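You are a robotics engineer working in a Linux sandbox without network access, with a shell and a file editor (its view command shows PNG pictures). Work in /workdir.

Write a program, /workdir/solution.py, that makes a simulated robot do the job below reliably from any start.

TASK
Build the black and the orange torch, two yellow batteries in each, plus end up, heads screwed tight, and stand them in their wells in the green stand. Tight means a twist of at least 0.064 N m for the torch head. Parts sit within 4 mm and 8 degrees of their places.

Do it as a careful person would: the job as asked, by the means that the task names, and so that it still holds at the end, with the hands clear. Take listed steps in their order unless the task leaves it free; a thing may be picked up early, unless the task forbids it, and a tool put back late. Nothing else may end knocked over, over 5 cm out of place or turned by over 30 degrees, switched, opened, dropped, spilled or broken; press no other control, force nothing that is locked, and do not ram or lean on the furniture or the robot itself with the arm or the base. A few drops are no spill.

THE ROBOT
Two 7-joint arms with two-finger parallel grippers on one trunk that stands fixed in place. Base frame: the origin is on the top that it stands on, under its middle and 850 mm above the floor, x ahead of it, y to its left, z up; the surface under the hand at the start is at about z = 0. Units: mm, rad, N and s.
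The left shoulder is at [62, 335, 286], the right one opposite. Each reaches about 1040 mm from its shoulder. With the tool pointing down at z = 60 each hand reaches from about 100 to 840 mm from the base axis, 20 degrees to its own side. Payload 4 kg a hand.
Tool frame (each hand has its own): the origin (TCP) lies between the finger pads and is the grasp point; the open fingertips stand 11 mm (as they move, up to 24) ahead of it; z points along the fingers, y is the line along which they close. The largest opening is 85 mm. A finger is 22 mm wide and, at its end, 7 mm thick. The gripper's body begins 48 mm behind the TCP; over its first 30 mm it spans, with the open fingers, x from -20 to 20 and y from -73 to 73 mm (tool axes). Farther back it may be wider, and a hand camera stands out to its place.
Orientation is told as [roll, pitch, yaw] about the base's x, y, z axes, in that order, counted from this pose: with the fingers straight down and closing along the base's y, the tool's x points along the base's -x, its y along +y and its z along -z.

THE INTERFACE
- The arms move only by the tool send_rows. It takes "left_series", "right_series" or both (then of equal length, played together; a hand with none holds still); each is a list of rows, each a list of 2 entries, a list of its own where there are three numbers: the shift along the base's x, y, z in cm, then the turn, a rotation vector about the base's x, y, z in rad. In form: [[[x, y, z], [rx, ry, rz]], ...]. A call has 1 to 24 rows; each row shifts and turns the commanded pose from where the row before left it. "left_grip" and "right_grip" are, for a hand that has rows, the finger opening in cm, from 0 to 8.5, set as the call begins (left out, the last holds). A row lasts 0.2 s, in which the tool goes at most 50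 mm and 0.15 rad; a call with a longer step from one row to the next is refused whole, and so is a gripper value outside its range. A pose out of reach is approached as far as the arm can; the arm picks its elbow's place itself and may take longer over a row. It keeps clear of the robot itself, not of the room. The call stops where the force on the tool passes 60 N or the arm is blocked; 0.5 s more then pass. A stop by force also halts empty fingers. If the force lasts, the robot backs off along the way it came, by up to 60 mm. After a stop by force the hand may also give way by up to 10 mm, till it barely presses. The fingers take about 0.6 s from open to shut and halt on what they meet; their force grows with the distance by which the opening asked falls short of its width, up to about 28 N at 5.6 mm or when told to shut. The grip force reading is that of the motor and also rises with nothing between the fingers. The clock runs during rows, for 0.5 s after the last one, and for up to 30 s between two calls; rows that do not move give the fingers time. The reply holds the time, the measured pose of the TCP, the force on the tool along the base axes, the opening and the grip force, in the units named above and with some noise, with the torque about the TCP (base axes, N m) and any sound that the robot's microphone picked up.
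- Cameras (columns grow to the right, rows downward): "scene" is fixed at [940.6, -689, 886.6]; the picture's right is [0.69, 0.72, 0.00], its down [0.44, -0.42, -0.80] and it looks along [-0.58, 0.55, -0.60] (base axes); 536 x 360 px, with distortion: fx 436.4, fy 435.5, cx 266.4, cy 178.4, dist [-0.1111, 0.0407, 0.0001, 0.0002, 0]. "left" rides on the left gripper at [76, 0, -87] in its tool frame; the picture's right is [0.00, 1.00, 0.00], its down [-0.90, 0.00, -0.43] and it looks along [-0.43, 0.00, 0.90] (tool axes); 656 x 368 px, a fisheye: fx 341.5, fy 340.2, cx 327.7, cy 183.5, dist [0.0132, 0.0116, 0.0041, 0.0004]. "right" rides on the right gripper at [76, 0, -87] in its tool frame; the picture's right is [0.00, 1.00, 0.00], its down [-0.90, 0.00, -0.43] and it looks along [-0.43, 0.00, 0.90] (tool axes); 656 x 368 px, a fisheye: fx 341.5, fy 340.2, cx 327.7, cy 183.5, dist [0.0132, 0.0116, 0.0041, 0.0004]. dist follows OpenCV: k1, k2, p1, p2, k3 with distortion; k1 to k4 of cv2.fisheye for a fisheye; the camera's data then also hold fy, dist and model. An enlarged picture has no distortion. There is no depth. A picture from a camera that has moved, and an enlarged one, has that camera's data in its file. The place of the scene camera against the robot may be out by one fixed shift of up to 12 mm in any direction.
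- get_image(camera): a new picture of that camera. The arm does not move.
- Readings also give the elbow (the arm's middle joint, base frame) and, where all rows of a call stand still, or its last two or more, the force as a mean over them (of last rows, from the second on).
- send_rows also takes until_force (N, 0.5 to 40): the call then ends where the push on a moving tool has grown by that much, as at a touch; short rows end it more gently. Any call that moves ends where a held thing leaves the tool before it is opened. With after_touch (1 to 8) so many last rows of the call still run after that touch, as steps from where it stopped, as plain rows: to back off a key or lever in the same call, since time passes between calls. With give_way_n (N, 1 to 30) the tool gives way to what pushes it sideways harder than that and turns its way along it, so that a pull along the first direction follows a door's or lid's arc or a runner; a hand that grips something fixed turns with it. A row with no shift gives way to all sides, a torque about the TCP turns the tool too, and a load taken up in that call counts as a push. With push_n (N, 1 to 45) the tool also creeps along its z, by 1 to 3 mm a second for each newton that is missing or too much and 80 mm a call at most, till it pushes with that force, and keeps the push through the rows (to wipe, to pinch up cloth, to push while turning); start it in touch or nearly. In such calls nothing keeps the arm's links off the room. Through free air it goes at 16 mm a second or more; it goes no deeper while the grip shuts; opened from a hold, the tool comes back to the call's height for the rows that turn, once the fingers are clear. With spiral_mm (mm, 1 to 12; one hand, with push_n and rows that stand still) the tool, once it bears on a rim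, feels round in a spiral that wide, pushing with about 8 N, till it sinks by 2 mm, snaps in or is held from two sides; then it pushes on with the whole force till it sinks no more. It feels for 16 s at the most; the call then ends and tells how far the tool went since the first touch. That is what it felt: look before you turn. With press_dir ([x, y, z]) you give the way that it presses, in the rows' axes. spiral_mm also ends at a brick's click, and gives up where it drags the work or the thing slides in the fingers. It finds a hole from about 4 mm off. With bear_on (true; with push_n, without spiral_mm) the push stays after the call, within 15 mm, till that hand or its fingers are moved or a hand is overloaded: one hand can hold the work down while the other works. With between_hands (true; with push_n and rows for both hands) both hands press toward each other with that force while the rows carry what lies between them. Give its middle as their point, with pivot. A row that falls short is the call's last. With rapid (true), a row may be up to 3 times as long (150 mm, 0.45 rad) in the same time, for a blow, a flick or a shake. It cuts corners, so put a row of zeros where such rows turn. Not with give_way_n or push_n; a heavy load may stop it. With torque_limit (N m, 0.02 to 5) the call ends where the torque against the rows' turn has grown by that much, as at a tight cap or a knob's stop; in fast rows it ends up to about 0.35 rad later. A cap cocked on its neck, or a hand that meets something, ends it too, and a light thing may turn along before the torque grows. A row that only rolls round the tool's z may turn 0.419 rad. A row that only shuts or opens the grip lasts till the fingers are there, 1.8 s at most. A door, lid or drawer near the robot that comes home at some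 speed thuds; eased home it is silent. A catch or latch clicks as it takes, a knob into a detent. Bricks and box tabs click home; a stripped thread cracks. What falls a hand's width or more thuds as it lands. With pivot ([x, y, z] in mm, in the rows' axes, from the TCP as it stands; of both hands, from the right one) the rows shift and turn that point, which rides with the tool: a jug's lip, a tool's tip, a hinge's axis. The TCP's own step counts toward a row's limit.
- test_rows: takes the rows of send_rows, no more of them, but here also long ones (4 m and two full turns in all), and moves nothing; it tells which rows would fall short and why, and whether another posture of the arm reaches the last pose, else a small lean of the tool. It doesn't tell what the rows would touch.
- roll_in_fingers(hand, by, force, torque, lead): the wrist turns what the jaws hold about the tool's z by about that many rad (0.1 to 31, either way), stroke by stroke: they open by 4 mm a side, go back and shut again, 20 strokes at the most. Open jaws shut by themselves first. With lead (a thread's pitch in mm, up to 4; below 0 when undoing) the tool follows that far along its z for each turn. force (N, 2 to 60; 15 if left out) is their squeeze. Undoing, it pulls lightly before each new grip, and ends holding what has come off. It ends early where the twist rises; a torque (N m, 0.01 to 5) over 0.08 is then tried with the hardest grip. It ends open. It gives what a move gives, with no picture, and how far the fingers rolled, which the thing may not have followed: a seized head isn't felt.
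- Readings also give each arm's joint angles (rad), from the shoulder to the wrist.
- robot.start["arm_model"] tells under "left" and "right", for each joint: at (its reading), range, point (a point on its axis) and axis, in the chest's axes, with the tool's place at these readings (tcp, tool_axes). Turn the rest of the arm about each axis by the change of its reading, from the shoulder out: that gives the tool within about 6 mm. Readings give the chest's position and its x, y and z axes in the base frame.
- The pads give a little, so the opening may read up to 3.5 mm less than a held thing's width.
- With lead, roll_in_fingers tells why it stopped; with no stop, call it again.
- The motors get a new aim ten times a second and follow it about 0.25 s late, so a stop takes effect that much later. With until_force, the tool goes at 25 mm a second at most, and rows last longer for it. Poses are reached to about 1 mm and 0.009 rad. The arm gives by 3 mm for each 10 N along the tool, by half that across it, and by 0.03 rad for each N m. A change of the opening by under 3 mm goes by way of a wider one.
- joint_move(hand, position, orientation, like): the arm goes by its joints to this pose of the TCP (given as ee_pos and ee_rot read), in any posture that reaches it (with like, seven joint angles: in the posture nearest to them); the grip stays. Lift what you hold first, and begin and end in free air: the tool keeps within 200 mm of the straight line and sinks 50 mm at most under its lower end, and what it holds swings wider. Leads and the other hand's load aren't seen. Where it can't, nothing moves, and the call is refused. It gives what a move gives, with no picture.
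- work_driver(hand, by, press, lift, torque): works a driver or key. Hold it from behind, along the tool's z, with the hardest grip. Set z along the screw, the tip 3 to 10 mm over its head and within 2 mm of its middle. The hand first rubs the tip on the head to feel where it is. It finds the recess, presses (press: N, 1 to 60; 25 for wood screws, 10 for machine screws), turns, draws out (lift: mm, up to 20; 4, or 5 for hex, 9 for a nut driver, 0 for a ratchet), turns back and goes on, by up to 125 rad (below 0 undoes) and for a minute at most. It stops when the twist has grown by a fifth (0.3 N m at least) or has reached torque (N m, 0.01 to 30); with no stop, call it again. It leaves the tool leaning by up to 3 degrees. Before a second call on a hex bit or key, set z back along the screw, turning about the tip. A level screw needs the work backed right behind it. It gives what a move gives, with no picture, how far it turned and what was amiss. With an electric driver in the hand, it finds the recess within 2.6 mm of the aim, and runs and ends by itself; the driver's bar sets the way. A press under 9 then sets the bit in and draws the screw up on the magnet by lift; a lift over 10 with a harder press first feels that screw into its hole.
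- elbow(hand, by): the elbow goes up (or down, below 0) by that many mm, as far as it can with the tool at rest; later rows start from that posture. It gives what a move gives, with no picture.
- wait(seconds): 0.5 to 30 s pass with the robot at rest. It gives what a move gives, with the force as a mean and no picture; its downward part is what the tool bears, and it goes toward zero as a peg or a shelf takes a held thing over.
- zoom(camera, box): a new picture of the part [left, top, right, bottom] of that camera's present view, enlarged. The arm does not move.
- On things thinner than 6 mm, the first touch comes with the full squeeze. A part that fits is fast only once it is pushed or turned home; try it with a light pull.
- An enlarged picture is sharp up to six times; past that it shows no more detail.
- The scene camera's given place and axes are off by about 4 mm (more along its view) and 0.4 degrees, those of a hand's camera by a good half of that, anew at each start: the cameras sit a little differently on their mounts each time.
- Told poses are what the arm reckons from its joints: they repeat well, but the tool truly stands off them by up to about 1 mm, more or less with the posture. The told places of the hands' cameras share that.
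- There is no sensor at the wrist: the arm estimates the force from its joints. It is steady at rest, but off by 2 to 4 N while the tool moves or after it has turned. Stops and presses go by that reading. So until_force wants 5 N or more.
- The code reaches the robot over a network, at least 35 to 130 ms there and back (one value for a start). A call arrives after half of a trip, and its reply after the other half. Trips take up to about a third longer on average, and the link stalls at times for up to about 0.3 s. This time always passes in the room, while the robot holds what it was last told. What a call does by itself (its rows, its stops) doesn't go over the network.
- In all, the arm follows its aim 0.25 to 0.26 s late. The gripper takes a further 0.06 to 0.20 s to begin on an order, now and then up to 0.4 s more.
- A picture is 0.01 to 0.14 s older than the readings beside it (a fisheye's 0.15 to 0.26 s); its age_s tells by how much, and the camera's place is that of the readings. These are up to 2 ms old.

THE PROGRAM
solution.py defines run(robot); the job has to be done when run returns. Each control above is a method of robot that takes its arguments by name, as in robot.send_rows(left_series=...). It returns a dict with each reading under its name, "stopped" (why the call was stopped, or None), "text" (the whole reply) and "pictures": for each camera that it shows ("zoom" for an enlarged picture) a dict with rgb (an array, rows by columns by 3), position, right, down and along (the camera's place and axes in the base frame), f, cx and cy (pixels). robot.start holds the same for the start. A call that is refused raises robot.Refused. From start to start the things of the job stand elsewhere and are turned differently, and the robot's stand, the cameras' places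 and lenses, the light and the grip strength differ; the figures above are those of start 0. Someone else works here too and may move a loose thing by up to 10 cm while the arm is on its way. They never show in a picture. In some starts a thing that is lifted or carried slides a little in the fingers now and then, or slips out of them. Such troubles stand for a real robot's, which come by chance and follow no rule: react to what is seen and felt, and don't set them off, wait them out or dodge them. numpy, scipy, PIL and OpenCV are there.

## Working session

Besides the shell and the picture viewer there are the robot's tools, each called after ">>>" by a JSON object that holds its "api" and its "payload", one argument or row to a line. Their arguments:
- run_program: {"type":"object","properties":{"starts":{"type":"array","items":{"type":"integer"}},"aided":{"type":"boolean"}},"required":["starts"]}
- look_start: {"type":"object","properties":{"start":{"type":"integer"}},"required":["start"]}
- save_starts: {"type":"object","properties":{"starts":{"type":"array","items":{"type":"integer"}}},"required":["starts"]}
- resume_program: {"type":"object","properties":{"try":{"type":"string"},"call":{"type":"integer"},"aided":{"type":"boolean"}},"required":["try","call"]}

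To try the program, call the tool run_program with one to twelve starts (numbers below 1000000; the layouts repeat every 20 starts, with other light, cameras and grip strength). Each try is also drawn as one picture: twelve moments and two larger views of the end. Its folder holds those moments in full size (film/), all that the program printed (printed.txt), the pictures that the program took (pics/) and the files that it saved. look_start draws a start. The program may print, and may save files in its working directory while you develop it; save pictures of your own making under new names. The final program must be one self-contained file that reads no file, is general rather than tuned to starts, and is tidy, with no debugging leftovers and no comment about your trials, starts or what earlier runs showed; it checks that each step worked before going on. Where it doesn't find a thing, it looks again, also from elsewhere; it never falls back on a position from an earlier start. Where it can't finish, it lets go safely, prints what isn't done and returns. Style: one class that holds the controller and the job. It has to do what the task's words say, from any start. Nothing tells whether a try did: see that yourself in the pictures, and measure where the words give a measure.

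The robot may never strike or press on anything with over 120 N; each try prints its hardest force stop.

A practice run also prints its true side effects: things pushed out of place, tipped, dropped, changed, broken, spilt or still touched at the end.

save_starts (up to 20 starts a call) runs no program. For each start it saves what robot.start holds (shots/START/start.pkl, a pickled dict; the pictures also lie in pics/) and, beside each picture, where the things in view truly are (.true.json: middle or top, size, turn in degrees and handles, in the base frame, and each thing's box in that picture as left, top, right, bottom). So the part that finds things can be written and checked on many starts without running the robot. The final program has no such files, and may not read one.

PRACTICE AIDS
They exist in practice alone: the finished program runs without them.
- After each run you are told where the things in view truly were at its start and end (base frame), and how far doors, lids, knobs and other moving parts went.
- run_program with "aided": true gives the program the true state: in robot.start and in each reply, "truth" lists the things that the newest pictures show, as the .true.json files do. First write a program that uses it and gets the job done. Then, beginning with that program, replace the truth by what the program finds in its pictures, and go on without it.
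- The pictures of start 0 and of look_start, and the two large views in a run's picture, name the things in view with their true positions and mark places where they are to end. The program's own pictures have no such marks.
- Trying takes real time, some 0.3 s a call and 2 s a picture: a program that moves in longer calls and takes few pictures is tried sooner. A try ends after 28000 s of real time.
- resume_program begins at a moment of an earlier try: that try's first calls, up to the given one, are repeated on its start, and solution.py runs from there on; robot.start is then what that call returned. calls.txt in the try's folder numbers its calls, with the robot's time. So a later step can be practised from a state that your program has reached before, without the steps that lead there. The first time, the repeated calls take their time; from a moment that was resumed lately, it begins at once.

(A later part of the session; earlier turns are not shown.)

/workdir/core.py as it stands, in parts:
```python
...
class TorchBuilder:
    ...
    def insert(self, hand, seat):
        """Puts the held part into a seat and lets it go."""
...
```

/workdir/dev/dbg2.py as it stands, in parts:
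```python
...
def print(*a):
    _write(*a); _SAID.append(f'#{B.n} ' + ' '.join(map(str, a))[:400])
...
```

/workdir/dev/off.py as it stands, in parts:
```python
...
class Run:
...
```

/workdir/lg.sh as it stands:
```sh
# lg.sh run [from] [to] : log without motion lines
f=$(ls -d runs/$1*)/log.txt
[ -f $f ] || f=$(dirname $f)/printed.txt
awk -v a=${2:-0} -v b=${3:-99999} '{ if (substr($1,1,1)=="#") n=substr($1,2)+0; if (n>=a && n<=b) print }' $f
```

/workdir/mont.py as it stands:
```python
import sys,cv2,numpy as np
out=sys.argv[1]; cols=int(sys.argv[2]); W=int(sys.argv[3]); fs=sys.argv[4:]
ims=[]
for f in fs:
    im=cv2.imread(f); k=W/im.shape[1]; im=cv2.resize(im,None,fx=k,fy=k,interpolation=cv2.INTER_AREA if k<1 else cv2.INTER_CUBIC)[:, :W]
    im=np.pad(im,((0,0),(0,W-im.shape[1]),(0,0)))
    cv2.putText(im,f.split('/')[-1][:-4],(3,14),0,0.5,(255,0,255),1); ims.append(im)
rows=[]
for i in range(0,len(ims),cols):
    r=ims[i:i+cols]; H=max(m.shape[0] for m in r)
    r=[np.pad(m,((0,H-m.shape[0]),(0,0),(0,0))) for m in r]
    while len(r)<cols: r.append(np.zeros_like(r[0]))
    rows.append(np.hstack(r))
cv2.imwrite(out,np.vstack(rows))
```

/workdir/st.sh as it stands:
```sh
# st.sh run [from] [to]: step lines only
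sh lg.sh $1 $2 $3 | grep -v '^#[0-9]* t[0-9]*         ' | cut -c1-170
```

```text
truly, at the end (base frame, mm): torch barrel middle [395.0, -182.0, 67.0], turned -105.0 degrees; long life battery middle [394.0, -268.0, 47.0], turned 6.0 degrees; long life battery middle [394.0, -268.0, 97.0], turned -174.0 degrees; torch barrel middle [394.0, -267.0, 67.0], turned -130.0 degrees; long life battery middle [396.0, -184.0, 47.0], turned -117.0 degrees; long life battery middle [396.0, -184.0, 97.0], turned 6.0 degrees; torch head middle [396.0, -183.0, 133.0], turned -143.0 degrees; torch head middle [394.0, -267.0, 133.0], turned -65.0 degrees; tester contact slider middle [230.0, -477.0, 40.0], slid to 30.0 (shut 0.0, open 30.0); battery test button middle [192.0, -470.0, 26.0], slid to -0.0 (shut 0.0, open 3.0); torch head middle [500.0, -438.0, 135.0], turned -87.0 degrees; blackened torch bulb middle [365.0, -450.0, 19.0], turned -90.0 degrees; acrylic post middle [95.0, 566.0, 39.0], turned -90.0 degrees; green torch switch middle [481.0, -439.0, 87.0], slid to 0.0 (shut 0.0, open 7.0); acrylic post middle [95.0, 614.0, 39.0], turned -90.0 degrees; battery tester middle [217.0, -435.0, 24.0], turned -90.0 degrees
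truly, parts that move: inspection lamp switch turns from -18 (shut) to 18 (open) degrees: -18 at the start, -18 to -18 on the way, -18 at the end; black torch switch slides from 0 (shut) to 7 (open) mm: -0 at the start, -0 to -0 on the way, -0 at the end; orange torch switch slides from 0 (shut) to 7 (open) mm: 0 at the start, 0 to 0 on the way, -0 at the end; sprung fixture plate slides from 0 (shut) to 4 (open) mm: -0 at the start, -0 to 0.5 on the way, -0 at the end; limit switch roller lever turns from 0 (shut) to 9 (open) degrees: -0 at the start, -0 to -0 on the way, -0 at the end; blue torch switch slides from 0 (shut) to 7 (open) mm: 0 at the start, 0 to 0 on the way, 0 at the end; red torch switch slides from 0 (shut) to 7 (open) mm: 0 at the start, 0 to 0 on the way, 0 at the end; tester contact slider slides from 0 (shut) to 30 (open) mm: 30 at the start, 30 to 30 on the way, 30 at the end
#181 the orange barrel slipped from the right hand
#348 the orange torch slipped from the left hand
#372 Both torches are built and stand in their wells.

start 72: the program ran to its end; ended at 535 s after 317 calls; force stops 0; side effects: none; picture: runs/020_start72/film.png
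truly, at the start (base frame, mm): torch barrel middle [388.0, 220.0, 162.0], turned -81.0 degrees; long life battery middle [538.0, 162.0, 25.0], turned 114.0 degrees; long life battery middle [121.0, -7.0, 25.0], turned 149.0 degrees; torch barrel middle [47.0, -109.0, 61.0], turned 66.0 degrees; long life battery middle [139.0, -204.0, 25.0], turned -114.0 degrees; long life battery middle [176.0, -69.0, 25.0], turned 141.0 degrees; torch head middle [373.0, 127.0, 51.0], turned -90.0 degrees; torch head middle [242.0, -157.0, 15.0], turned -32.0 degrees; black torch switch middle [370.0, 215.0, 181.0], slid to -0.0 (shut 0.0, open 7.0); optical fibre middle [422.0, 224.0, 97.0]; optical fibre middle [359.0, 259.0, 106.0]; sprung fixture plate middle [374.0, 195.0, 57.0], slid to -0.0 (shut 0.0, open 4.0); optical fibre middle [399.0, -2.0, 60.0]; limit switch roller lever middle [343.0, 65.0, 26.0], turned to -0.0 degrees (shut 0.0, open 9.0); banana plug middle [498.0, 109.0, 6.0], turned -62.0 degrees; torch head middle [550.0, -358.0, 135.0], turned -82.0 degrees
truly, at the end (base frame, mm): torch barrel middle [445.0, -234.0, 67.0], turned -90.0 degrees; long life battery middle [446.0, -235.0, 47.0], turned 110.0 degrees; long life battery middle [446.0, -234.0, 97.0], turned 175.0 degrees; torch barrel middle [445.0, -316.0, 67.0], turned 179.0 degrees; long life battery middle [444.0, -317.0, 97.0], turned -158.0 degrees; long life battery middle [444.0, -317.0, 47.0], turned -31.0 degrees; torch head middle [445.0, -234.0, 133.0], turned -128.0 degrees; torch head middle [445.0, -317.0, 133.0], turned -85.0 degrees; tester contact slider middle [280.0, -527.0, 40.0], slid to 30.0 (shut 0.0, open 30.0); battery test button middle [242.0, -520.0, 26.0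], slid to -0.0 (shut 0.0, open 3.0); acrylic post middle [145.0, 564.0, 39.0], turned -90.0 degrees; battery tester middle [267.0, -485.0, 24.0], turned -90.0 degrees; acrylic post middle [145.0, 516.0, 39.0], turned -90.0 degrees; blackened torch bulb middle [415.0, -500.0, 19.0], turned -90.0 degrees; post holder middle [145.0, 540.0, 10.0], turned -90.0 degrees; torch head middle [550.0, -488.0, 135.0], turned -87.0 degrees
truly, parts that move: black torch switch slides from 0 (shut) to 7 (open) mm: -0 at the start, -0 to -0 on the way, -0 at the end; sprung fixture plate slides from 0 (shut) to 4 (open) mm: -0 at the start, -0 to 0.2 on the way, -0 at the end; limit switch roller lever turns from 0 (shut) to 9 (open) degrees: -0 at the start, -0 to -0 on the way, -0 at the end; orange torch switch slides from 0 (shut) to 7 (open) mm: 0 at the start, 0 to 0 on the way, -0 at the end; blue torch switch slides from 0 (shut) to 7 (open) mm: 0 at the start, 0 to 0 on the way, 0 at the end; red torch switch slides from 0 (shut) to 7 (open) mm: 0 at the start, 0 to 0 on the way, 0 at the end; tester contact slider slides from 0 (shut) to 30 (open) mm: 30 at the start, 30 to 30 on the way, 30 at the end; battery test button slides from 0 (shut) to 3 (open) mm: -0 at the start, -0 to -0 on the way, -0 at the end
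#313 Both torches are built and stand in their wells.

start 73: the program ran to its end; ended at 572 s after 333 calls; force stops 0; side effects: none; picture: runs/020_start73/film.png
truly, at the start (base frame, mm): torch barrel middle [388.0, 220.0, 162.0], turned -81.0 degrees; long life battery middle [165.0, -154.0, 25.0], turned -144.0 degrees; long life battery middle [112.0, -82.0, 25.0], turned 49.0 degrees; torch barrel middle [339.0, -97.0, 61.0], turned 88.0 degrees; long life battery middle [283.0, 161.0, 25.0], turned 21.0 degrees; long life battery middle [215.0, -183.0, 25.0], turned 16.0 degrees; torch head middle [373.0, 127.0, 51.0], turned -90.0 degrees; torch head middle [288.0, -170.0, 15.0], turned -36.0 degrees; inspection lamp switch middle [525.0, -148.0, 441.0], turned to -18.0 degrees (shut -18.0, open 18.0); black torch switch middle [370.0, 215.0, 181.0], slid to -0.0 (shut 0.0, open 7.0); optical fibre middle [359.0, 259.0, 106.0]; optical fibre middle [422.0, 224.0, 97.0]; optical fibre middle [399.0, -2.0, 60.0]; sprung fixture plate middle [374.0, 195.0, 57.0], slid to -0.0 (shut 0.0, open 4.0); torch head middle [550.0, -358.0, 135.0], turned -82.0 degrees; torch bulb middle [615.0, -93.0, 40.0], turned 160.0 degrees
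truly, at the end (base frame, mm): torch barrel middle [445.0, -234.0, 67.0], turned -74.0 degrees; long life battery middle [444.0, -318.0, 47.0], turned -131.0 degrees; long life battery middle [446.0, -234.0, 97.0], turned 123.0 degrees; torch barrel middle [444.0, -317.0, 67.0], turned -119.0 degrees; long life battery middle [446.0, -234.0, 47.0], turned -1.0 degrees; long life battery middle [444.0, -318.0, 97.0], turned 14.0 degrees; torch head middle [446.0, -234.0, 133.0], turned -114.0 degrees; torch head middle [444.0, -317.0, 133.0], turned -29.0 degrees; tester contact slider middle [280.0, -527.0, 40.0], slid to 30.0 (shut 0.0, open 30.0); battery test button middle [242.0, -520.0, 26.0], slid to -0.0 (shut 0.0, open 3.0); acrylic post middle [145.0, 564.0, 39.0], turned -90.0 degrees; battery tester middle [267.0, -485.0, 24.0], turned -90.0 degrees; acrylic post middle [145.0, 516.0, 39.0], turned -90.0 degrees; blackened torch bulb middle [415.0, -500.0, 19.0], turned -90.0 degrees; post holder middle [145.0, 540.0, 10.0], turned -90.0 degrees; torch head middle [550.0, -488.0, 135.0], turned -87.0 degrees
truly, parts that move: inspection lamp switch turns from -18 (shut) to 18 (open) degrees: -18 at the start, -18 to -18 on the way, -18 at the end; black torch switch slides from 0 (shut) to 7 (open) mm: -0 at the start, -0 to -0 on the way, -0 at the end; sprung fixture plate slides from 0 (shut) to 4 (open) mm: -0 at the start, -0 to 0.5 on the way, -0 at the end; orange torch switch slides from 0 (shut) to 7 (open) mm: 0 at the start, 0 to 0 on the way, -0 at the end; limit switch roller lever turns from 0 (shut) to 9 (open) degrees: -0 at the start, -0 to 0.6 on the way, -0 at the end; blue torch switch slides from 0 (shut) to 7 (open) mm: 0 at the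 start, 0 to 0 on the way, 0 at the end; red torch switch slides from 0 (shut) to 7 (open) mm: 0 at the start, 0 to 0 on the way, 0 at the end; tester contact slider slides from 0 (shut) to 30 (open) mm: 30 at the start, 30 to 30 on the way, 30 at the end
#98 the yellow battery slipped from the right hand
#135 joint_move was refused: it found no way there; nothing moved
#329 Both torches are built and stand in their wells.

start 74: the program ran to its end; ended at 520 s after 323 calls; force stops 0; side effects: none; picture: runs/020_start74/film.png
truly, at the start (base frame, mm): torch barrel middle [338.0, 220.0, 162.0], turned -81.0 degrees; long life battery middle [136.0, -183.0, 25.0], turned 17.0 degrees; long life battery middle [108.0, -66.0, 25.0], turned 117.0 degrees; torch barrel middle [252.0, -156.0, 61.0], turned 48.0 degrees; long life battery middle [217.0, 116.0, 25.0], turned -27.0 degrees; long life battery middle [326.0, -135.0, 25.0], turned 157.0 degrees; torch head middle [323.0, 127.0, 51.0], turned -90.0 degrees; torch head middle [242.0, -53.0, 15.0], turned -82.0 degrees; inspection lamp switch middle [475.0, -148.0, 441.0], turned to -18.0 degrees (shut -18.0, open 18.0); black torch switch middle [320.0, 215.0, 181.0], slid to -0.0 (shut 0.0, open 7.0); optical fibre middle [372.0, 224.0, 97.0]; optical fibre middle [309.0, 259.0, 106.0]; sprung fixture plate middle [324.0, 195.0, 57.0], slid to -0.0 (shut 0.0, open 4.0); orange torch switch middle [266.0, -169.0, 79.0], slid to 0.0 (shut 0.0, open 7.0); optical fibre middle [349.0, -2.0, 60.0]; banana plug middle [448.0, 109.0, 6.0], turned -62.0 degrees
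truly, at the end (base frame, mm): torch barrel middle [394.0, -233.0, 67.0], turned -135.0 degrees; long life battery middle [396.0, -317.0, 97.0], turned 118.0 degrees; long life battery middle [396.0, -317.0, 47.0], turned -154.0 degrees; torch barrel middle [395.0, -318.0, 67.0], turned -46.0 degrees; long life battery middle [394.0, -235.0, 47.0], turned -77.0 degrees; long life battery middle [394.0, -234.0, 97.0], turned 133.0 degrees; torch head middle [394.0, -234.0, 133.0], turned 171.0 degrees; torch head middle [395.0, -317.0, 133.0], turned -15.0 degrees; tester contact slider middle [230.0, -527.0, 40.0], slid to 30.0 (shut 0.0, open 30.0); torch head middle [500.0, -488.0, 135.0], turned -87.0 degrees; battery test button middle [192.0, -520.0, 26.0], slid to -0.0 (shut 0.0, open 3.0); blackened torch bulb middle [365.0, -500.0, 19.0], turned -90.0 degrees; green torch switch middle [480.0, -489.0, 87.0], slid to 0.0 (shut 0.0, open 7.0); battery tester middle [217.0, -485.0, 24.0], turned -90.0 degrees; torch head middle [500.0, -423.0, 135.0], turned -102.0 degrees; torch bulb middle [365.0, -460.0, 19.0], turned -90.0 degrees
truly, parts that move: inspection lamp switch turns from -18 (shut) to 18 (open) degrees: -18 at the start, -18 to -18 on the way, -18 at the end; black torch switch slides from 0 (shut) to 7 (open) mm: -0 at the start, -0 to -0 on the way, 0 at the end; sprung fixture plate slides from 0 (shut) to 4 (open) mm: -0 at the start, -0 to 0.1 on the way, -0 at the end; orange torch switch slides from 0 (shut) to 7 (open) mm: 0 at the start, 0 to 0 on the way, -0 at the end; limit switch roller lever turns from 0 (shut) to 9 (open) degrees: -0 at the start, -0 to -0 on the way, -0 at the end; blue torch switch slides from 0 (shut) to 7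 (open) mm: 0 at the start, 0 to 0 on the way, 0 at the end; red torch switch slides from 0 (shut) to 7 (open) mm: 0 at the start, 0 to 0 on the way, 0 at the end; tester contact slider slides from 0 (shut) to 30 (open) mm: 30 at the start, 30 to 30 on the way, 30 at the end
#318 Both torches are built and stand in their wells.

start 75: the program ran to its end; ended at 570 s after 332 calls; force stops 0; side effects: none; picture: runs/020_start75/film.png
truly, at the start (base frame, mm): torch barrel middle [388.0, 271.0, 162.0], turned -81.0 degrees; long life battery middle [92.0, 7.0, 25.0], turned 58.0 degrees; long life battery middle [243.0, -14.0, 25.0], turned 162.0 degrees; torch barrel middle [264.0, -159.0, 61.0], turned 175.0 degrees; long life battery middle [168.0, -1.0, 25.0], turned 172.0 degrees; long life battery middle [330.0, -108.0, 25.0], turned 88.0 degrees; torch head middle [373.0, 177.0, 51.0], turned -90.0 degrees; torch head middle [256.0, -81.0, 15.0], turned -80.0 degrees; inspection lamp switch middle [525.0, -98.0, 441.0], turned to -18.0 degrees (shut -18.0, open 18.0); black torch switch middle [370.0, 265.0, 181.0], slid to -0.0 (shut 0.0, open 7.0); optical fibre middle [358.0, 309.0, 106.0]; optical fibre middle [422.0, 274.0, 97.0]; orange torch switch middle [265.0, -140.0, 79.0], slid to 0.0 (shut 0.0, open 7.0); sprung fixture plate middle [374.0, 245.0, 57.0], slid to -0.0 (shut 0.0, open 4.0); limit switch roller lever middle [343.0, 116.0, 26.0], turned to -0.0 degrees (shut 0.0, open 9.0); torch head middle [550.0, -308.0, 135.0], turned -82.0 degrees
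truly, at the end (base frame, mm): torch barrel middle [445.0, -184.0, 67.0], turned 165.0 degrees; long life battery middle [447.0, -267.0, 97.0], turned 155.0 degrees; torch barrel middle [445.0, -267.0, 67.0], turned -30.0 degrees; long life battery middle [444.0, -184.0, 97.0], turned 89.0 degrees; torch head middle [445.0, -184.0, 133.0], turned 139.0 degrees; torch head middle [446.0, -267.0, 133.0], turned 17.0 degrees; tester contact slider middle [280.0, -477.0, 40.0], slid to 30.0 (shut 0.0, open 30.0); acrylic post middle [145.0, 566.0, 39.0], turned -90.0 degrees; acrylic post middle [145.0, 614.0, 39.0], turned -90.0 degrees; battery test button middle [242.0, -470.0, 26.0], slid to -0.0 (shut 0.0, open 3.0); battery tester middle [268.0, -435.0, 24.0], turned -90.0 degrees; post holder middle [145.0, 590.0, 10.0], turned -90.0 degrees; blackened torch bulb middle [415.0, -450.0, 19.0], turned -90.0 degrees; optical fibre middle [358.0, 309.0, 106.0]; torch head middle [550.0, -438.0, 135.0], turned -87.0 degrees; torch bulb middle [415.0, -410.0, 19.0], turned -90.0 degrees
truly, parts that move: inspection lamp switch turns from -18 (shut) to 18 (open) degrees: -18 at the start, -18 to -18 on the way, -18 at the end; black torch switch slides from 0 (shut) to 7 (open) mm: -0 at the start, -0 to -0 on the way, 0 at the end; orange torch switch slides from 0 (shut) to 7 (open) mm: 0 at the start, 0 to 0.1 on the way, -0 at the end; sprung fixture plate slides from 0 (shut) to 4 (open) mm: -0 at the start, -0 to 0.3 on the way, -0 at the end; limit switch roller lever turns from 0 (shut) to 9 (open) degrees: -0 at the start, -0 to 0.2 on the way, -0 at the end; blue torch switch slides from 0 (shut) to 7 (open) mm: 0 at the start, 0 to 0 on the way, 0 at the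 end; red torch switch slides from 0 (shut) to 7 (open) mm: 0 at the start, 0 to 0 on the way, 0 at the end; tester contact slider slides from 0 (shut) to 30 (open) mm: 30 at the start, 30 to 30 on the way, 30 at the end
#95 the left hand missed the yellow battery
#97 the yellow battery is not where it was
#327 Both torches are built and stand in their wells.

start 76: the program ran to its end; ended at 539 s after 314 calls; force stops 0; side effects: none; picture: runs/020_start76/film.png
truly, at the start (base frame, mm): torch barrel middle [388.0, 170.0, 162.0], turned -81.0 degrees; long life battery middle [263.0, -22.0, 25.0], turned 120.0 degrees; long life battery middle [314.0, -154.0, 25.0], turned 152.0 degrees; torch barrel middle [162.0, 92.0, 61.0], turned 134.0 degrees; long life battery middle [129.0, -193.0, 25.0], turned 150.0 degrees; long life battery middle [168.0, -23.0, 25.0], turned 95.0 degrees; torch head middle [373.0, 77.0, 51.0], turned -90.0 degrees; torch head middle [245.0, -145.0, 15.0], turned -81.0 degrees; inspection lamp switch middle [525.0, -198.0, 441.0], turned to -18.0 degrees (shut -18.0, open 18.0); black torch switch middle [370.0, 165.0, 181.0], slid to -0.0 (shut 0.0, open 7.0); optical fibre middle [422.0, 174.0, 97.0]; optical fibre middle [359.0, 209.0, 106.0]; torch head middle [550.0, -408.0, 135.0], turned -82.0 degrees; sprung fixture plate middle [374.0, 145.0, 57.0], slid to -0.0 (shut 0.0, open 4.0); torch head middle [550.0, -473.0, 135.0], turned -102.0 degrees; alkaline battery middle [347.0, -346.0, 29.0], turned -40.0 degrees
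truly, at the end (base frame, mm): torch barrel middle [444.0, -284.0, 67.0], turned -134.0 degrees; long life battery middle [445.0, -285.0, 47.0], turned 80.0 degrees; long life battery middle [446.0, -368.0, 47.0], turned 82.0 degrees; torch barrel middle [446.0, -367.0, 67.0], turned -151.0 degrees; long life battery middle [446.0, -368.0, 97.0], turned 130.0 degrees; long life battery middle [444.0, -285.0, 97.0], turned 94.0 degrees; torch head middle [445.0, -284.0, 133.0], turned 158.0 degrees; torch head middle [446.0, -367.0, 133.0], turned -121.0 degrees; tester contact slider middle [280.0, -577.0, 40.0], slid to 30.0 (shut 0.0, open 30.0); battery test button middle [242.0, -570.0, 26.0], slid to -0.0 (shut 0.0, open 3.0); battery tester middle [267.0, -535.0, 24.0], turned -90.0 degrees; acrylic post middle [145.0, 514.0, 39.0], turned -90.0 degrees; blackened torch bulb middle [415.0, -550.0, 19.0], turned -90.0 degrees; torch head middle [550.0, -538.0, 135.0], turned -87.0 degrees; acrylic post middle [145.0, 466.0, 39.0], turned -90.0 degrees; torch bulb middle [415.0, -510.0, 19.0], turned -90.0 degrees
truly, parts that move: inspection lamp switch turns from -18 (shut) to 18 (open) degrees: -18 at the start, -18 to -18 on the way, -18 at the end; black torch switch slides from 0 (shut) to 7 (open) mm: -0 at the start, -0 to -0 on the way, -0 at the end; sprung fixture plate slides from 0 (shut) to 4 (open) mm: -0 at the start, -0 to 0.1 on the way, -0 at the end; orange torch switch slides from 0 (shut) to 7 (open) mm: 0 at the start, 0 to 0 on the way, -0 at the end; blue torch switch slides from 0 (shut) to 7 (open) mm: 0 at the start, 0 to 0 on the way, 0 at the end; red torch switch slides from 0 (shut) to 7 (open) mm: 0 at the start, 0 to 0 on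 the way, 0 at the end; tester contact slider slides from 0 (shut) to 30 (open) mm: 30 at the start, 30 to 30 on the way, 30 at the end; battery test button slides from 0 (shut) to 3 (open) mm: -0 at the start, -0 to -0 on the way, -0 at the end
#313 Both torches are built and stand in their wells.

start 77: the program ran to its end; ended at 516 s after 319 calls; force stops 0; side effects: none; picture: runs/020_start77/film.png
truly, at the start (base frame, mm): torch barrel middle [388.0, 170.0, 162.0], turned -81.0 degrees; long life battery middle [168.0, 87.0, 25.0], turned 39.0 degrees; long life battery middle [249.0, -134.0, 25.0], turned -178.0 degrees; torch barrel middle [214.0, -53.0, 61.0], turned 52.0 degrees; long life battery middle [295.0, -174.0, 25.0], turned -2.0 degrees; long life battery middle [348.0, -142.0, 25.0], turned -109.0 degrees; torch head middle [373.0, 77.0, 51.0], turned -90.0 degrees; torch head middle [253.0, -247.0, 15.0], turned -59.0 degrees; inspection lamp switch middle [525.0, -198.0, 441.0], turned to -18.0 degrees (shut -18.0, open 18.0); black torch switch middle [370.0, 165.0, 181.0], slid to -0.0 (shut 0.0, open 7.0); optical fibre middle [422.0, 174.0, 97.0]; optical fibre middle [359.0, 209.0, 106.0]; sprung fixture plate middle [374.0, 145.0, 57.0], slid to -0.0 (shut 0.0, open 4.0); orange torch switch middle [229.0, -65.0, 79.0], slid to 0.0 (shut 0.0, open 7.0); limit switch roller lever middle [343.0, 15.0, 26.0], turned to -0.0 degrees (shut 0.0, open 9.0); banana plug middle [498.0, 59.0, 6.0], turned -62.0 degrees
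truly, at the end (base frame, mm): torch barrel middle [445.0, -283.0, 67.0], turned -134.0 degrees; long life battery middle [445.0, -285.0, 47.0], turned -1.0 degrees; long life battery middle [444.0, -367.0, 47.0], turned 123.0 degrees; torch barrel middle [444.0, -366.0, 67.0], turned -151.0 degrees; long life battery middle [444.0, -368.0, 97.0], turned -42.0 degrees; long life battery middle [445.0, -285.0, 97.0], turned -130.0 degrees; torch head middle [445.0, -284.0, 133.0], turned 158.0 degrees; torch head middle [444.0, -367.0, 133.0], turned -85.0 degrees; tester contact slider middle [280.0, -577.0, 40.0], slid to 30.0 (shut 0.0, open 30.0); battery test button middle [242.0, -570.0, 26.0], slid to -0.0 (shut 0.0, open 3.0); battery tester middle [267.0, -535.0, 24.0], turned -90.0 degrees; acrylic post middle [145.0, 514.0, 39.0], turned -90.0 degrees; blackened torch bulb middle [415.0, -550.0, 19.0], turned -90.0 degrees; torch head middle [550.0, -538.0, 135.0], turned -87.0 degrees; torch bulb middle [415.0, -510.0, 19.0], turned -90.0 degrees; acrylic post middle [145.0, 466.0, 39.0], turned -90.0 degrees
truly, parts that move: inspection lamp switch turns from -18 (shut) to 18 (open) degrees: -18 at the start, -18 to -18 on the way, -18 at the end; black torch switch slides from 0 (shut) to 7 (open) mm: -0 at the start, -0 to -0 on the way, -0 at the end; sprung fixture plate slides from 0 (shut) to 4 (open) mm: -0 at the start, -0 to -0 on the way, -0 at the end; orange torch switch slides from 0 (shut) to 7 (open) mm: 0 at the start, 0 to 0 on the way, -0 at the end; limit switch roller lever turns from 0 (shut) to 9 (open) degrees: -0 at the start, -0 to -0 on the way, -0 at the end; tester contact slider slides from 0 (shut) to 30 (open) mm: 30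 at the start, 30 to 30 on the way, 30 at the end; battery test button slides from 0 (shut) to 3 (open) mm: -0 at the start, -0 to -0 on the way, -0 at the end
#318 Both torches are built and stand in their wells.

start 78: the program ran to its end; ended at 516 s after 319 calls; force stops 0; side effects: none; picture: runs/020_start78/film.png
truly, at the start (base frame, mm): torch barrel middle [388.0, 220.0, 162.0], turned -81.0 degrees; long life battery middle [99.0, -77.0, 25.0], turned -65.0 degrees; long life battery middle [500.0, 157.0, 25.0], turned 177.0 degrees; torch barrel middle [228.0, 23.0, 61.0], turned 74.0 degrees; long life battery middle [370.0, -139.0, 25.0], turned -167.0 degrees; long life battery middle [93.0, 25.0, 25.0], turned 1.0 degrees; torch head middle [373.0, 127.0, 51.0], turned -90.0 degrees; torch head middle [304.0, -125.0, 15.0], turned -69.0 degrees; inspection lamp switch middle [525.0, -148.0, 441.0], turned to -18.0 degrees (shut -18.0, open 18.0); black torch switch middle [370.0, 215.0, 181.0], slid to -0.0 (shut 0.0, open 7.0); optical fibre middle [359.0, 259.0, 106.0]; optical fibre middle [422.0, 224.0, 97.0]; orange torch switch middle [246.0, 18.0, 79.0], slid to 0.0 (shut 0.0, open 7.0); sprung fixture plate middle [374.0, 195.0, 57.0], slid to -0.0 (shut 0.0, open 4.0); limit switch roller lever middle [343.0, 65.0, 26.0], turned to -0.0 degrees (shut 0.0, open 9.0); alkaline battery middle [347.0, -296.0, 29.0], turned -40.0 degrees
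truly, at the end (base frame, mm): torch barrel middle [445.0, -233.0, 67.0], turned -150.0 degrees; long life battery middle [445.0, -318.0, 97.0], turned -103.0 degrees; long life battery middle [445.0, -235.0, 47.0], turned 107.0 degrees; torch barrel middle [446.0, -317.0, 67.0], turned -180.0 degrees; long life battery middle [445.0, -235.0, 97.0], turned 151.0 degrees; long life battery middle [445.0, -318.0, 47.0], turned 166.0 degrees; torch head middle [445.0, -234.0, 133.0], turned 127.0 degrees; torch head middle [446.0, -318.0, 133.0], turned -138.0 degrees; tester contact slider middle [280.0, -527.0, 40.0], slid to 30.0 (shut 0.0, open 30.0); battery test button middle [242.0, -520.0, 26.0], slid to -0.0 (shut 0.0, open 3.0); acrylic post middle [145.0, 564.0, 39.0], turned -90.0 degrees; battery tester middle [267.0, -485.0, 24.0], turned -90.0 degrees; acrylic post middle [145.0, 516.0, 39.0], turned -90.0 degrees; blackened torch bulb middle [415.0, -500.0, 19.0], turned -90.0 degrees; post holder middle [145.0, 540.0, 10.0], turned -90.0 degrees; torch head middle [550.0, -488.0, 135.0], turned -87.0 degrees
truly, parts that move: inspection lamp switch turns from -18 (shut) to 18 (open) degrees: -18 at the start, -18 to -18 on the way, -18 at the end; black torch switch slides from 0 (shut) to 7 (open) mm: -0 at the start, -0 to -0 on the way, -0 at the end; orange torch switch slides from 0 (shut) to 7 (open) mm: 0 at the start, 0 to 0 on the way, -0 at the end; sprung fixture plate slides from 0 (shut) to 4 (open) mm: -0 at the start, -0 to 0.5 on the way, -0 at the end; limit switch roller lever turns from 0 (shut) to 9 (open) degrees: -0 at the start, -0 to 0.5 on the way, -0 at the end; blue torch switch slides from 0 (shut) to 7 (open) mm: 0 at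 the start, 0 to 0 on the way, 0 at the end; red torch switch slides from 0 (shut) to 7 (open) mm: 0 at the start, 0 to 0 on the way, 0 at the end; tester contact slider slides from 0 (shut) to 30 (open) mm: 30 at the start, 30 to 30 on the way, 30 at the end
#315 Both torches are built and stand in their wells.

start 79: the program ran to its end; ended at 551 s after 330 calls; force stops 0; side effects: none; picture: runs/020_start79/film.png
truly, at the start (base frame, mm): torch barrel middle [338.0, 270.0, 162.0], turned -81.0 degrees; long life battery middle [46.0, -141.0, 25.0], turned 166.0 degrees; long life battery middle [209.0, -157.0, 25.0], turned -39.0 degrees; torch barrel middle [101.0, -95.0, 61.0], turned -89.0 degrees; long life battery middle [317.0, -116.0, 25.0], turned -147.0 degrees; long life battery middle [154.0, -40.0, 25.0], turned 92.0 degrees; torch head middle [323.0, 177.0, 51.0], turned -90.0 degrees; torch head middle [242.0, -56.0, 15.0], turned -57.0 degrees; black torch switch middle [320.0, 265.0, 181.0], slid to -0.0 (shut 0.0, open 7.0); optical fibre middle [372.0, 274.0, 97.0]; optical fibre middle [309.0, 309.0, 106.0]; sprung fixture plate middle [324.0, 245.0, 57.0], slid to -0.0 (shut 0.0, open 4.0); optical fibre middle [350.0, 48.0, 60.0]; torch head middle [500.0, -308.0, 135.0], turned -82.0 degrees; banana plug middle [448.0, 159.0, 6.0], turned -62.0 degrees; limit switch roller lever middle [293.0, 115.0, 26.0], turned to -0.0 degrees (shut 0.0, open 9.0)
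truly, at the end (base frame, mm): torch barrel middle [395.0, -183.0, 67.0], turned -105.0 degrees; long life battery middle [395.0, -267.0, 97.0], turned 46.0 degrees; long life battery middle [396.0, -267.0, 47.0], turned -144.0 degrees; torch barrel middle [395.0, -266.0, 67.0], turned -119.0 degrees; long life battery middle [396.0, -184.0, 97.0], turned -140.0 degrees; torch head middle [396.0, -183.0, 133.0], turned -159.0 degrees; torch head middle [396.0, -266.0, 133.0], turned -140.0 degrees; tester contact slider middle [230.0, -477.0, 40.0], slid to 30.0 (shut 0.0, open 30.0); battery test button middle [192.0, -470.0, 26.0], slid to -0.0 (shut 0.0, open 3.0); torch head middle [500.0, -438.0, 135.0], turned -87.0 degrees; blackened torch bulb middle [365.0, -450.0, 19.0], turned -90.0 degrees; acrylic post middle [95.0, 566.0, 39.0], turned -90.0 degrees; acrylic post middle [95.0, 614.0, 39.0], turned -90.0 degrees; green torch switch middle [481.0, -439.0, 87.0], slid to 0.0 (shut 0.0, open 7.0); battery tester middle [217.0, -435.0, 24.0], turned -90.0 degrees; optical fibre middle [309.0, 309.0, 106.0]
truly, parts that move: black torch switch slides from 0 (shut) to 7 (open) mm: -0 at the start, -0 to -0 on the way, -0 at the end; sprung fixture plate slides from 0 (shut) to 4 (open) mm: -0 at the start, -0 to 0.1 on the way, -0 at the end; limit switch roller lever turns from 0 (shut) to 9 (open) degrees: -0 at the start, -0 to -0 on the way, -0 at the end; blue torch switch slides from 0 (shut) to 7 (open) mm: 0 at the start, 0 to 0 on the way, 0 at the end; orange torch switch slides from 0 (shut) to 7 (open) mm: 0 at the start, 0 to 0 on the way, -0 at the end; red torch switch slides from 0 (shut) to 7 (open) mm: 0 at the start, 0 to 0 on the way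, 0 at the end; tester contact slider slides from 0 (shut) to 30 (open) mm: 30 at the start, 30 to 30 on the way, 30 at the end; battery test button slides from 0 (shut) to 3 (open) mm: -0 at the start, -0 to -0 on the way, -0 at the end
#92 the yellow battery is not where it was
#328 Both torches are built and stand in their wells.
```

```bash
cd /workdir && sh st.sh 020_start57 80 260 | cut -c1-150 | grep -v 'recognise\|= False' | head -90; python3 - <<'E'
import sys; sys.path.insert(0,'dev')
from off import *
r=Run('020_start57')
s=None
for n in sorted(r.truths):
    x=[(t['centre'],t.get('tilt'),t['yaw']) for t in r.truths[n] if t['name']=='long life battery' and t['centre'][0]>360 and t['centre'][1]<50]
    if x and x!=s: print(n,x); s=x
E
```

```text
#82 t101    take left <yellow battery [ 350.83 -141.35   50.  ] [-0.  0.  1.]> <yellow battery [ 350.83 -141.35   50.  ] [-0.  0.  1.]>
#83 t103     = True
#84 t104   insert left <seat black rim [392.96 163.   221.41]>
the yellow battery slipped from the left hand
#86 t109   count_batteries <black barrel [392.96 163.   221.41] [ 0.07 -0.12  0.99]>
#88 t110       fit black rim top [393.27 163.39 221.4 ] axis [ 0.07 -0.12  0.99] share 0.99 n 139
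#88 t110    = 1
#88 t110   pick <yellow battery None [-0.  0.  1.]> <seat black rim [392.96 163.   221.41]>
#88 t110    search [<yellow battery None [-0.  0.  1.]>]
#99 t123       fit yellow battery top [288.83  55.11   0.3 ] axis [ 0. -0. -1.] share 0.47 n 143
#117 t144       fit yellow battery top [310.53  36.48  -0.13] axis [-0. -0. -1.] share 0.62 n 69
#117 t144       fit yellow battery top [301.38  78.17  13.05] axis [ 0.19  0.98 -0.01] share 0.63 n 134
#117 t144      = True
#117 t144    examine_end <yellow battery [301.38  78.17  13.05] [ 0.19  0.98 -0.01]>
#118 t147     examine left <yellow battery [301.38  78.17  13.05] [ 0.19  0.98 -0.01]>
#119 t147       fit yellow battery top [296.67  69.44  13.06] axis [ 0.15  0.99 -0.01] share 0.43 n 136
#119 t147       fit yellow battery top [305.9   40.13  13.46] axis [ 0.1  -0.99  0.01] share 0.37 n 105
the yellow battery is not where it was
#119 t147   pick <yellow battery None [ 0.19  0.98 -0.01]> <seat black rim [392.96 163.   221.41]>
#119 t147    search [<yellow battery None [ 0.19  0.98 -0.01]>]
#127 t153       fit yellow battery top [296.22  85.34  12.99] axis [0.2  0.98 0.  ] share 0.55 n 154
#128 t153       fit yellow battery top [297.88 125.26  -0.45] axis [ 0.  0. -1.] share 0.46 n 103
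#128 t153       fit yellow battery top [330.76 111.31  13.01] axis [ 1.    0.08 -0.01] share 0.47 n 113
#129 t153       fit yellow battery top [262.97 328.86  13.01] axis [-0.39  0.92  0.  ] share 0.50 n 135
#134 t163       fit yellow battery top [300.47  70.31  49.04] axis [-0.5   0.86 -0.  ] share 0.52 n 128
#140 t167       fit yellow battery top [291.59 218.12   1.41] axis [ 0.  0. -1.] share 0.46 n 127
#141 t167       fit yellow battery top [298.93  96.03  12.99] axis [-0.78 -0.63 -0.01] share 0.54 n 177
#142 t167       fit yellow battery top [326.4  -17.39  -0.18] axis [-0. -0. -1.] share 0.45 n 53
#142 t167       fit yellow battery top [295.95 -35.75  12.98] axis [-0.94 -0.34 -0.  ] share 0.61 n 101
#146 t175       fit yellow battery top [370.23 -48.91  -0.33] axis [ 0. -0. -1.] share 0.53 n 127
#146 t175       fit yellow battery top [380.3  -60.23  35.86] axis [-0. -0. -1.] share 0.53 n 127
#146 t175       fit yellow battery top [400.92 -60.51  13.12] axis [ 0.88 -0.47 -0.01] share 0.55 n 124
#146 t175       fit yellow battery top [399.94 -71.25  48.94] axis [ 0.88 -0.48  0.01] share 0.77 n 124
#146 t175      = True
#146 t175    examine_end <yellow battery [399.94 -71.25  48.94] [ 0.88 -0.48  0.01]>
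#149 t182     examine left <yellow battery [399.94 -71.25  48.94] [ 0.88 -0.48  0.01]>
#150 t182       fit yellow battery top [393.52 -67.54  48.45] axis [ 0.88 -0.47  0.03] share 0.80 n 138
#150 t182       fit yellow battery top [351.12 -45.63  48.19] axis [-0.89  0.45 -0.  ] share 0.58 n 131
#150 t182      key None
#150 t182    plan_grasp <yellow battery [393.52 -67.54  48.45] [ 0.88 -0.47  0.03]> <seat black rim [392.96 163.   221.41]>
no hand can grip the yellow battery
#150 t182   pick <yellow battery None [ 0.88 -0.47  0.03]> <seat black rim [392.96 163.   221.41]>
#150 t182    search [<yellow battery None [ 0.88 -0.47  0.03]>]
#159 t186       fit yellow battery top [289.62 260.65  12.88] axis [-0.28  0.96  0.01] share 0.51 n 173
#160 t186       fit yellow battery top [289.37 260.45  12.94] axis [-0.3   0.95  0.01] share 0.45 n 173
#173 t209       fit yellow battery top [328.9   -8.42   0.  ] axis [-0.  0. -1.] share 0.57 n 77
#173 t209       fit yellow battery top [335.01   2.45  13.  ] axis [0.5  0.86 0.01] share 0.46 n 143
#177 t214       fit yellow battery top [397.88 -60.05  13.3 ] axis [ 0.88 -0.48 -0.03] share 0.52 n 124
#177 t214       fit yellow battery top [401.45 -74.57  48.84] axis [ 0.88 -0.47  0.01] share 0.75 n 124
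#177 t214      = True
#177 t214    examine_end <yellow battery [401.45 -74.57  48.84] [ 0.88 -0.47  0.01]>
#180 t222     examine left <yellow battery [401.45 -74.57  48.84] [ 0.88 -0.47  0.01]>
#181 t222       fit yellow battery top [394.99 -67.56  48.24] axis [ 0.88 -0.47  0.03] share 0.83 n 139
#181 t222       fit yellow battery top [352.16 -45.48  48.1 ] axis [-0.89  0.45  0.  ] share 0.57 n 134
#181 t222      key None
#181 t222    plan_grasp <yellow battery [394.99 -67.56  48.24] [ 0.88 -0.47  0.03]> <seat black rim [392.96 163.   221.41]>
no hand can grip the yellow battery
#181 t222   pick <yellow battery None [ 0.88 -0.47  0.03]> <seat black rim [392.96 163.   221.41]>
#181 t222    search [<yellow battery None [ 0.88 -0.47  0.03]>]
#193 t226       fit yellow battery top [294.58  77.18   0.16] axis [ 0.  0. -1.] share 0.46 n 151
#194 t226       fit yellow battery top [322.9   -7.48   0.49] axis [ 0.  0. -1.] share 0.46 n 145
#194 t226       fit yellow battery top [345.37   4.86  12.96] axis [0.43 0.9  0.  ] share 0.46 n 175
#207 t250       fit yellow battery top [278.89  60.5   12.85] axis [-0.87  0.5   0.01] share 0.45 n 179
#212 t257       fit yellow battery top [397.76 -59.23  13.32] axis [ 0.88 -0.48 -0.02] share 0.53 n 124
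#212 t257       fit yellow battery top [401.38 -74.08  48.75] axis [ 0.88 -0.47  0.01] share 0.75 n 124
#217 t261       fit yellow battery top [287.87 256.95  12.96] axis [ 0.01  1.   -0.  ] share 0.53 n 171
#233 t283       fit yellow battery top [308.53 197.36   0.44] axis [-0.  0. -1.] share 0.57 n 127
#251 t312       fit yellow battery top [381.33 -24.56  50.02] axis [-0. -0.  1.] share 0.47 n 167
#251 t312       fit yellow battery top [353.08 -66.66  87.05] axis [-0.  0.  1.] share 0.47 n 128
#251 t312       fit yellow battery top [377.68 -31.34   0.11] axis [-0. -0. -1.] share 0.62 n 163
#251 t312       fit yellow battery top [374.49 -71.14  35.36] axis [ 0. -0. -1.] share 0.51 n 163
#251 t312       fit yellow battery top [350.7  -12.05  13.29] axis [-0.88  0.48 -0.02] share 0.84 n 179
#251 t312       fit yellow battery top [347.68 -50.39  48.78] axis [-0.9   0.43  0.  ] share 0.68 n 179
#251 t312      = True
#251 t312    examine_end <yellow battery [350.7  -12.05  13.29] [-0.88  0.48 -0.02]>
#253 t318     examine right <yellow battery [350.7  -12.05  13.29] [-0.88  0.48 -0.02]>
#254 t318       fit yellow battery top [338.08 -12.17  13.42] axis [-0.72  0.7  -0.02] share 0.27 n 157
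#254 t318       fit yellow battery top [383.73 -34.16  14.16] axis [ 0.93 -0.37  0.02] share 0.30 n 163
the yellow battery is not where it was
#254 t318   pick <yellow battery None [-0.88  0.48 -0.02]> <seat black rim [392.96 163.   221.41]>
#254 t318    search [<yellow battery None [-0.88  0.48 -0.02]>]
88 [([380.0, -58.0, 41.0], 86, -120.0)]
```

```bash
cd /workdir && cd runs/020_start57 && ls v14[0-9].png v150.png v17[0-9].png v181.png v25[01].png | tr '\n' ' '; cd ../..; python3 mont.py v/m.png 3 620 runs/020_start57/v146.png runs/020_start57/v150.png runs/020_start57/v251.png runs/020_start57/v145.png runs/020_start57/v143.png runs/020_start57/v250.png; sh lg.sh 020_start57 83 88 | cut -c1-200
```

```text
v140.png v141.png v142.png v145.png v146.png v150.png v172.png v173.png v176.png v177.png v181.png v250.png v251.png #83 t103         send l n1 p[351.2, -140.8, 50.9] F[0.5, -1.2, -0.2] w25.6 g40.1 e7 q {'left_grip': 0.0} 
#83 t103     = True
#84 t104         send l n3 p[351.1, -141.1, 86.3] F[1.7, -0.1, -0.7] w25.6 g39.6 e7 q  
#84 t104   insert left <seat black rim [392.96 163.   221.41]>
#85 t106         send l n7 p[371.0, -7.2, 213.9] F[-0.8, -1.9, -1.9] w0.0 g32.7 e16 q[0.9, 0.5, 0.2, 1.5, -0.1, 1.2, -1.8]  STOP stopped in row 7 (left hand): the held thing left the tool; the command
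#86 t109         wait l n0 p[371.0, -7.4, 213.9] F[-1.0, -1.9, -1.7] w0.0 g32.6 e16 q[0.9, 0.5, 0.2, 1.5, -0.1, 1.2, -1.8] {'seconds': 2} 
#86 t109         wait r n0 p[279.4, -579.7, 301.0] F[-2.2, -0.6, -4.0] w85.1 g0.1 e3 q[-0.8, 0.1, 0.1, 1.8, -0.0, 1.3, -1.3] {'seconds': 2} 
the yellow battery slipped from the left hand
#86 t109   count_batteries <black barrel [392.96 163.   221.41] [ 0.07 -0.12  0.99]>
#87 t110         send l n4 p[370.7, 84.0, 292.6] F[0.0, 0.0, 0.0] w0.0 g32.0 e18 q[0.9, 0.3, 0.2, 1.5, 0.0, 1.4, -1.8]  
#88 t110       fit black rim top [393.27 163.39 221.4 ] axis [ 0.07 -0.12  0.99] share 0.99 n 139
#88 t110    = 1
#88 t110   pick <yellow battery None [-0.  0.  1.]> <seat black rim [392.96 163.   221.41]>
#88 t110    search [<yellow battery None [-0.  0.  1.]>][ WARN:0@0.055] global loadsave.cpp:275 findDecoder imread_('runs/020_start57/v143.png'): can't open/read file: check file path/integrity
Traceback (most recent call last):
  File "/workdir/mont.py", line 5, in <module>
    im=cv2.imread(f); k=W/im.shape[1]; im=cv2.resize(im,None,fx=k,fy=k,interpolation=cv2.INTER_AREA if k<1 else cv2.INTER_CUBIC)[:, :W]
                          ^^^^^^^^
AttributeError: 'NoneType' object has no attribute 'shape'
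```

View /workdir/v/m.png

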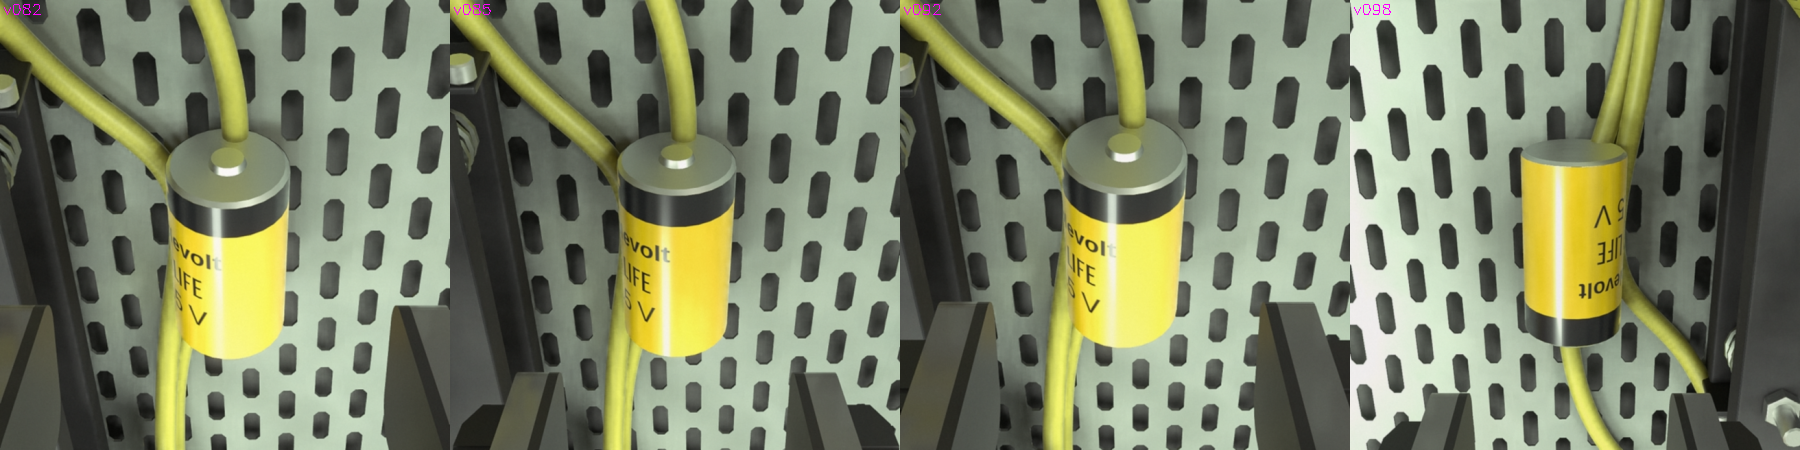

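```bash
cd /workdir && python3 mont.py v/m.png 3 620 runs/020_start57/v146.png runs/020_start57/v150.png runs/020_start57/v251.png runs/020_start57/v145.png runs/020_start57/v176.png runs/020_start57/v250.png
```

```text
(no output)
```

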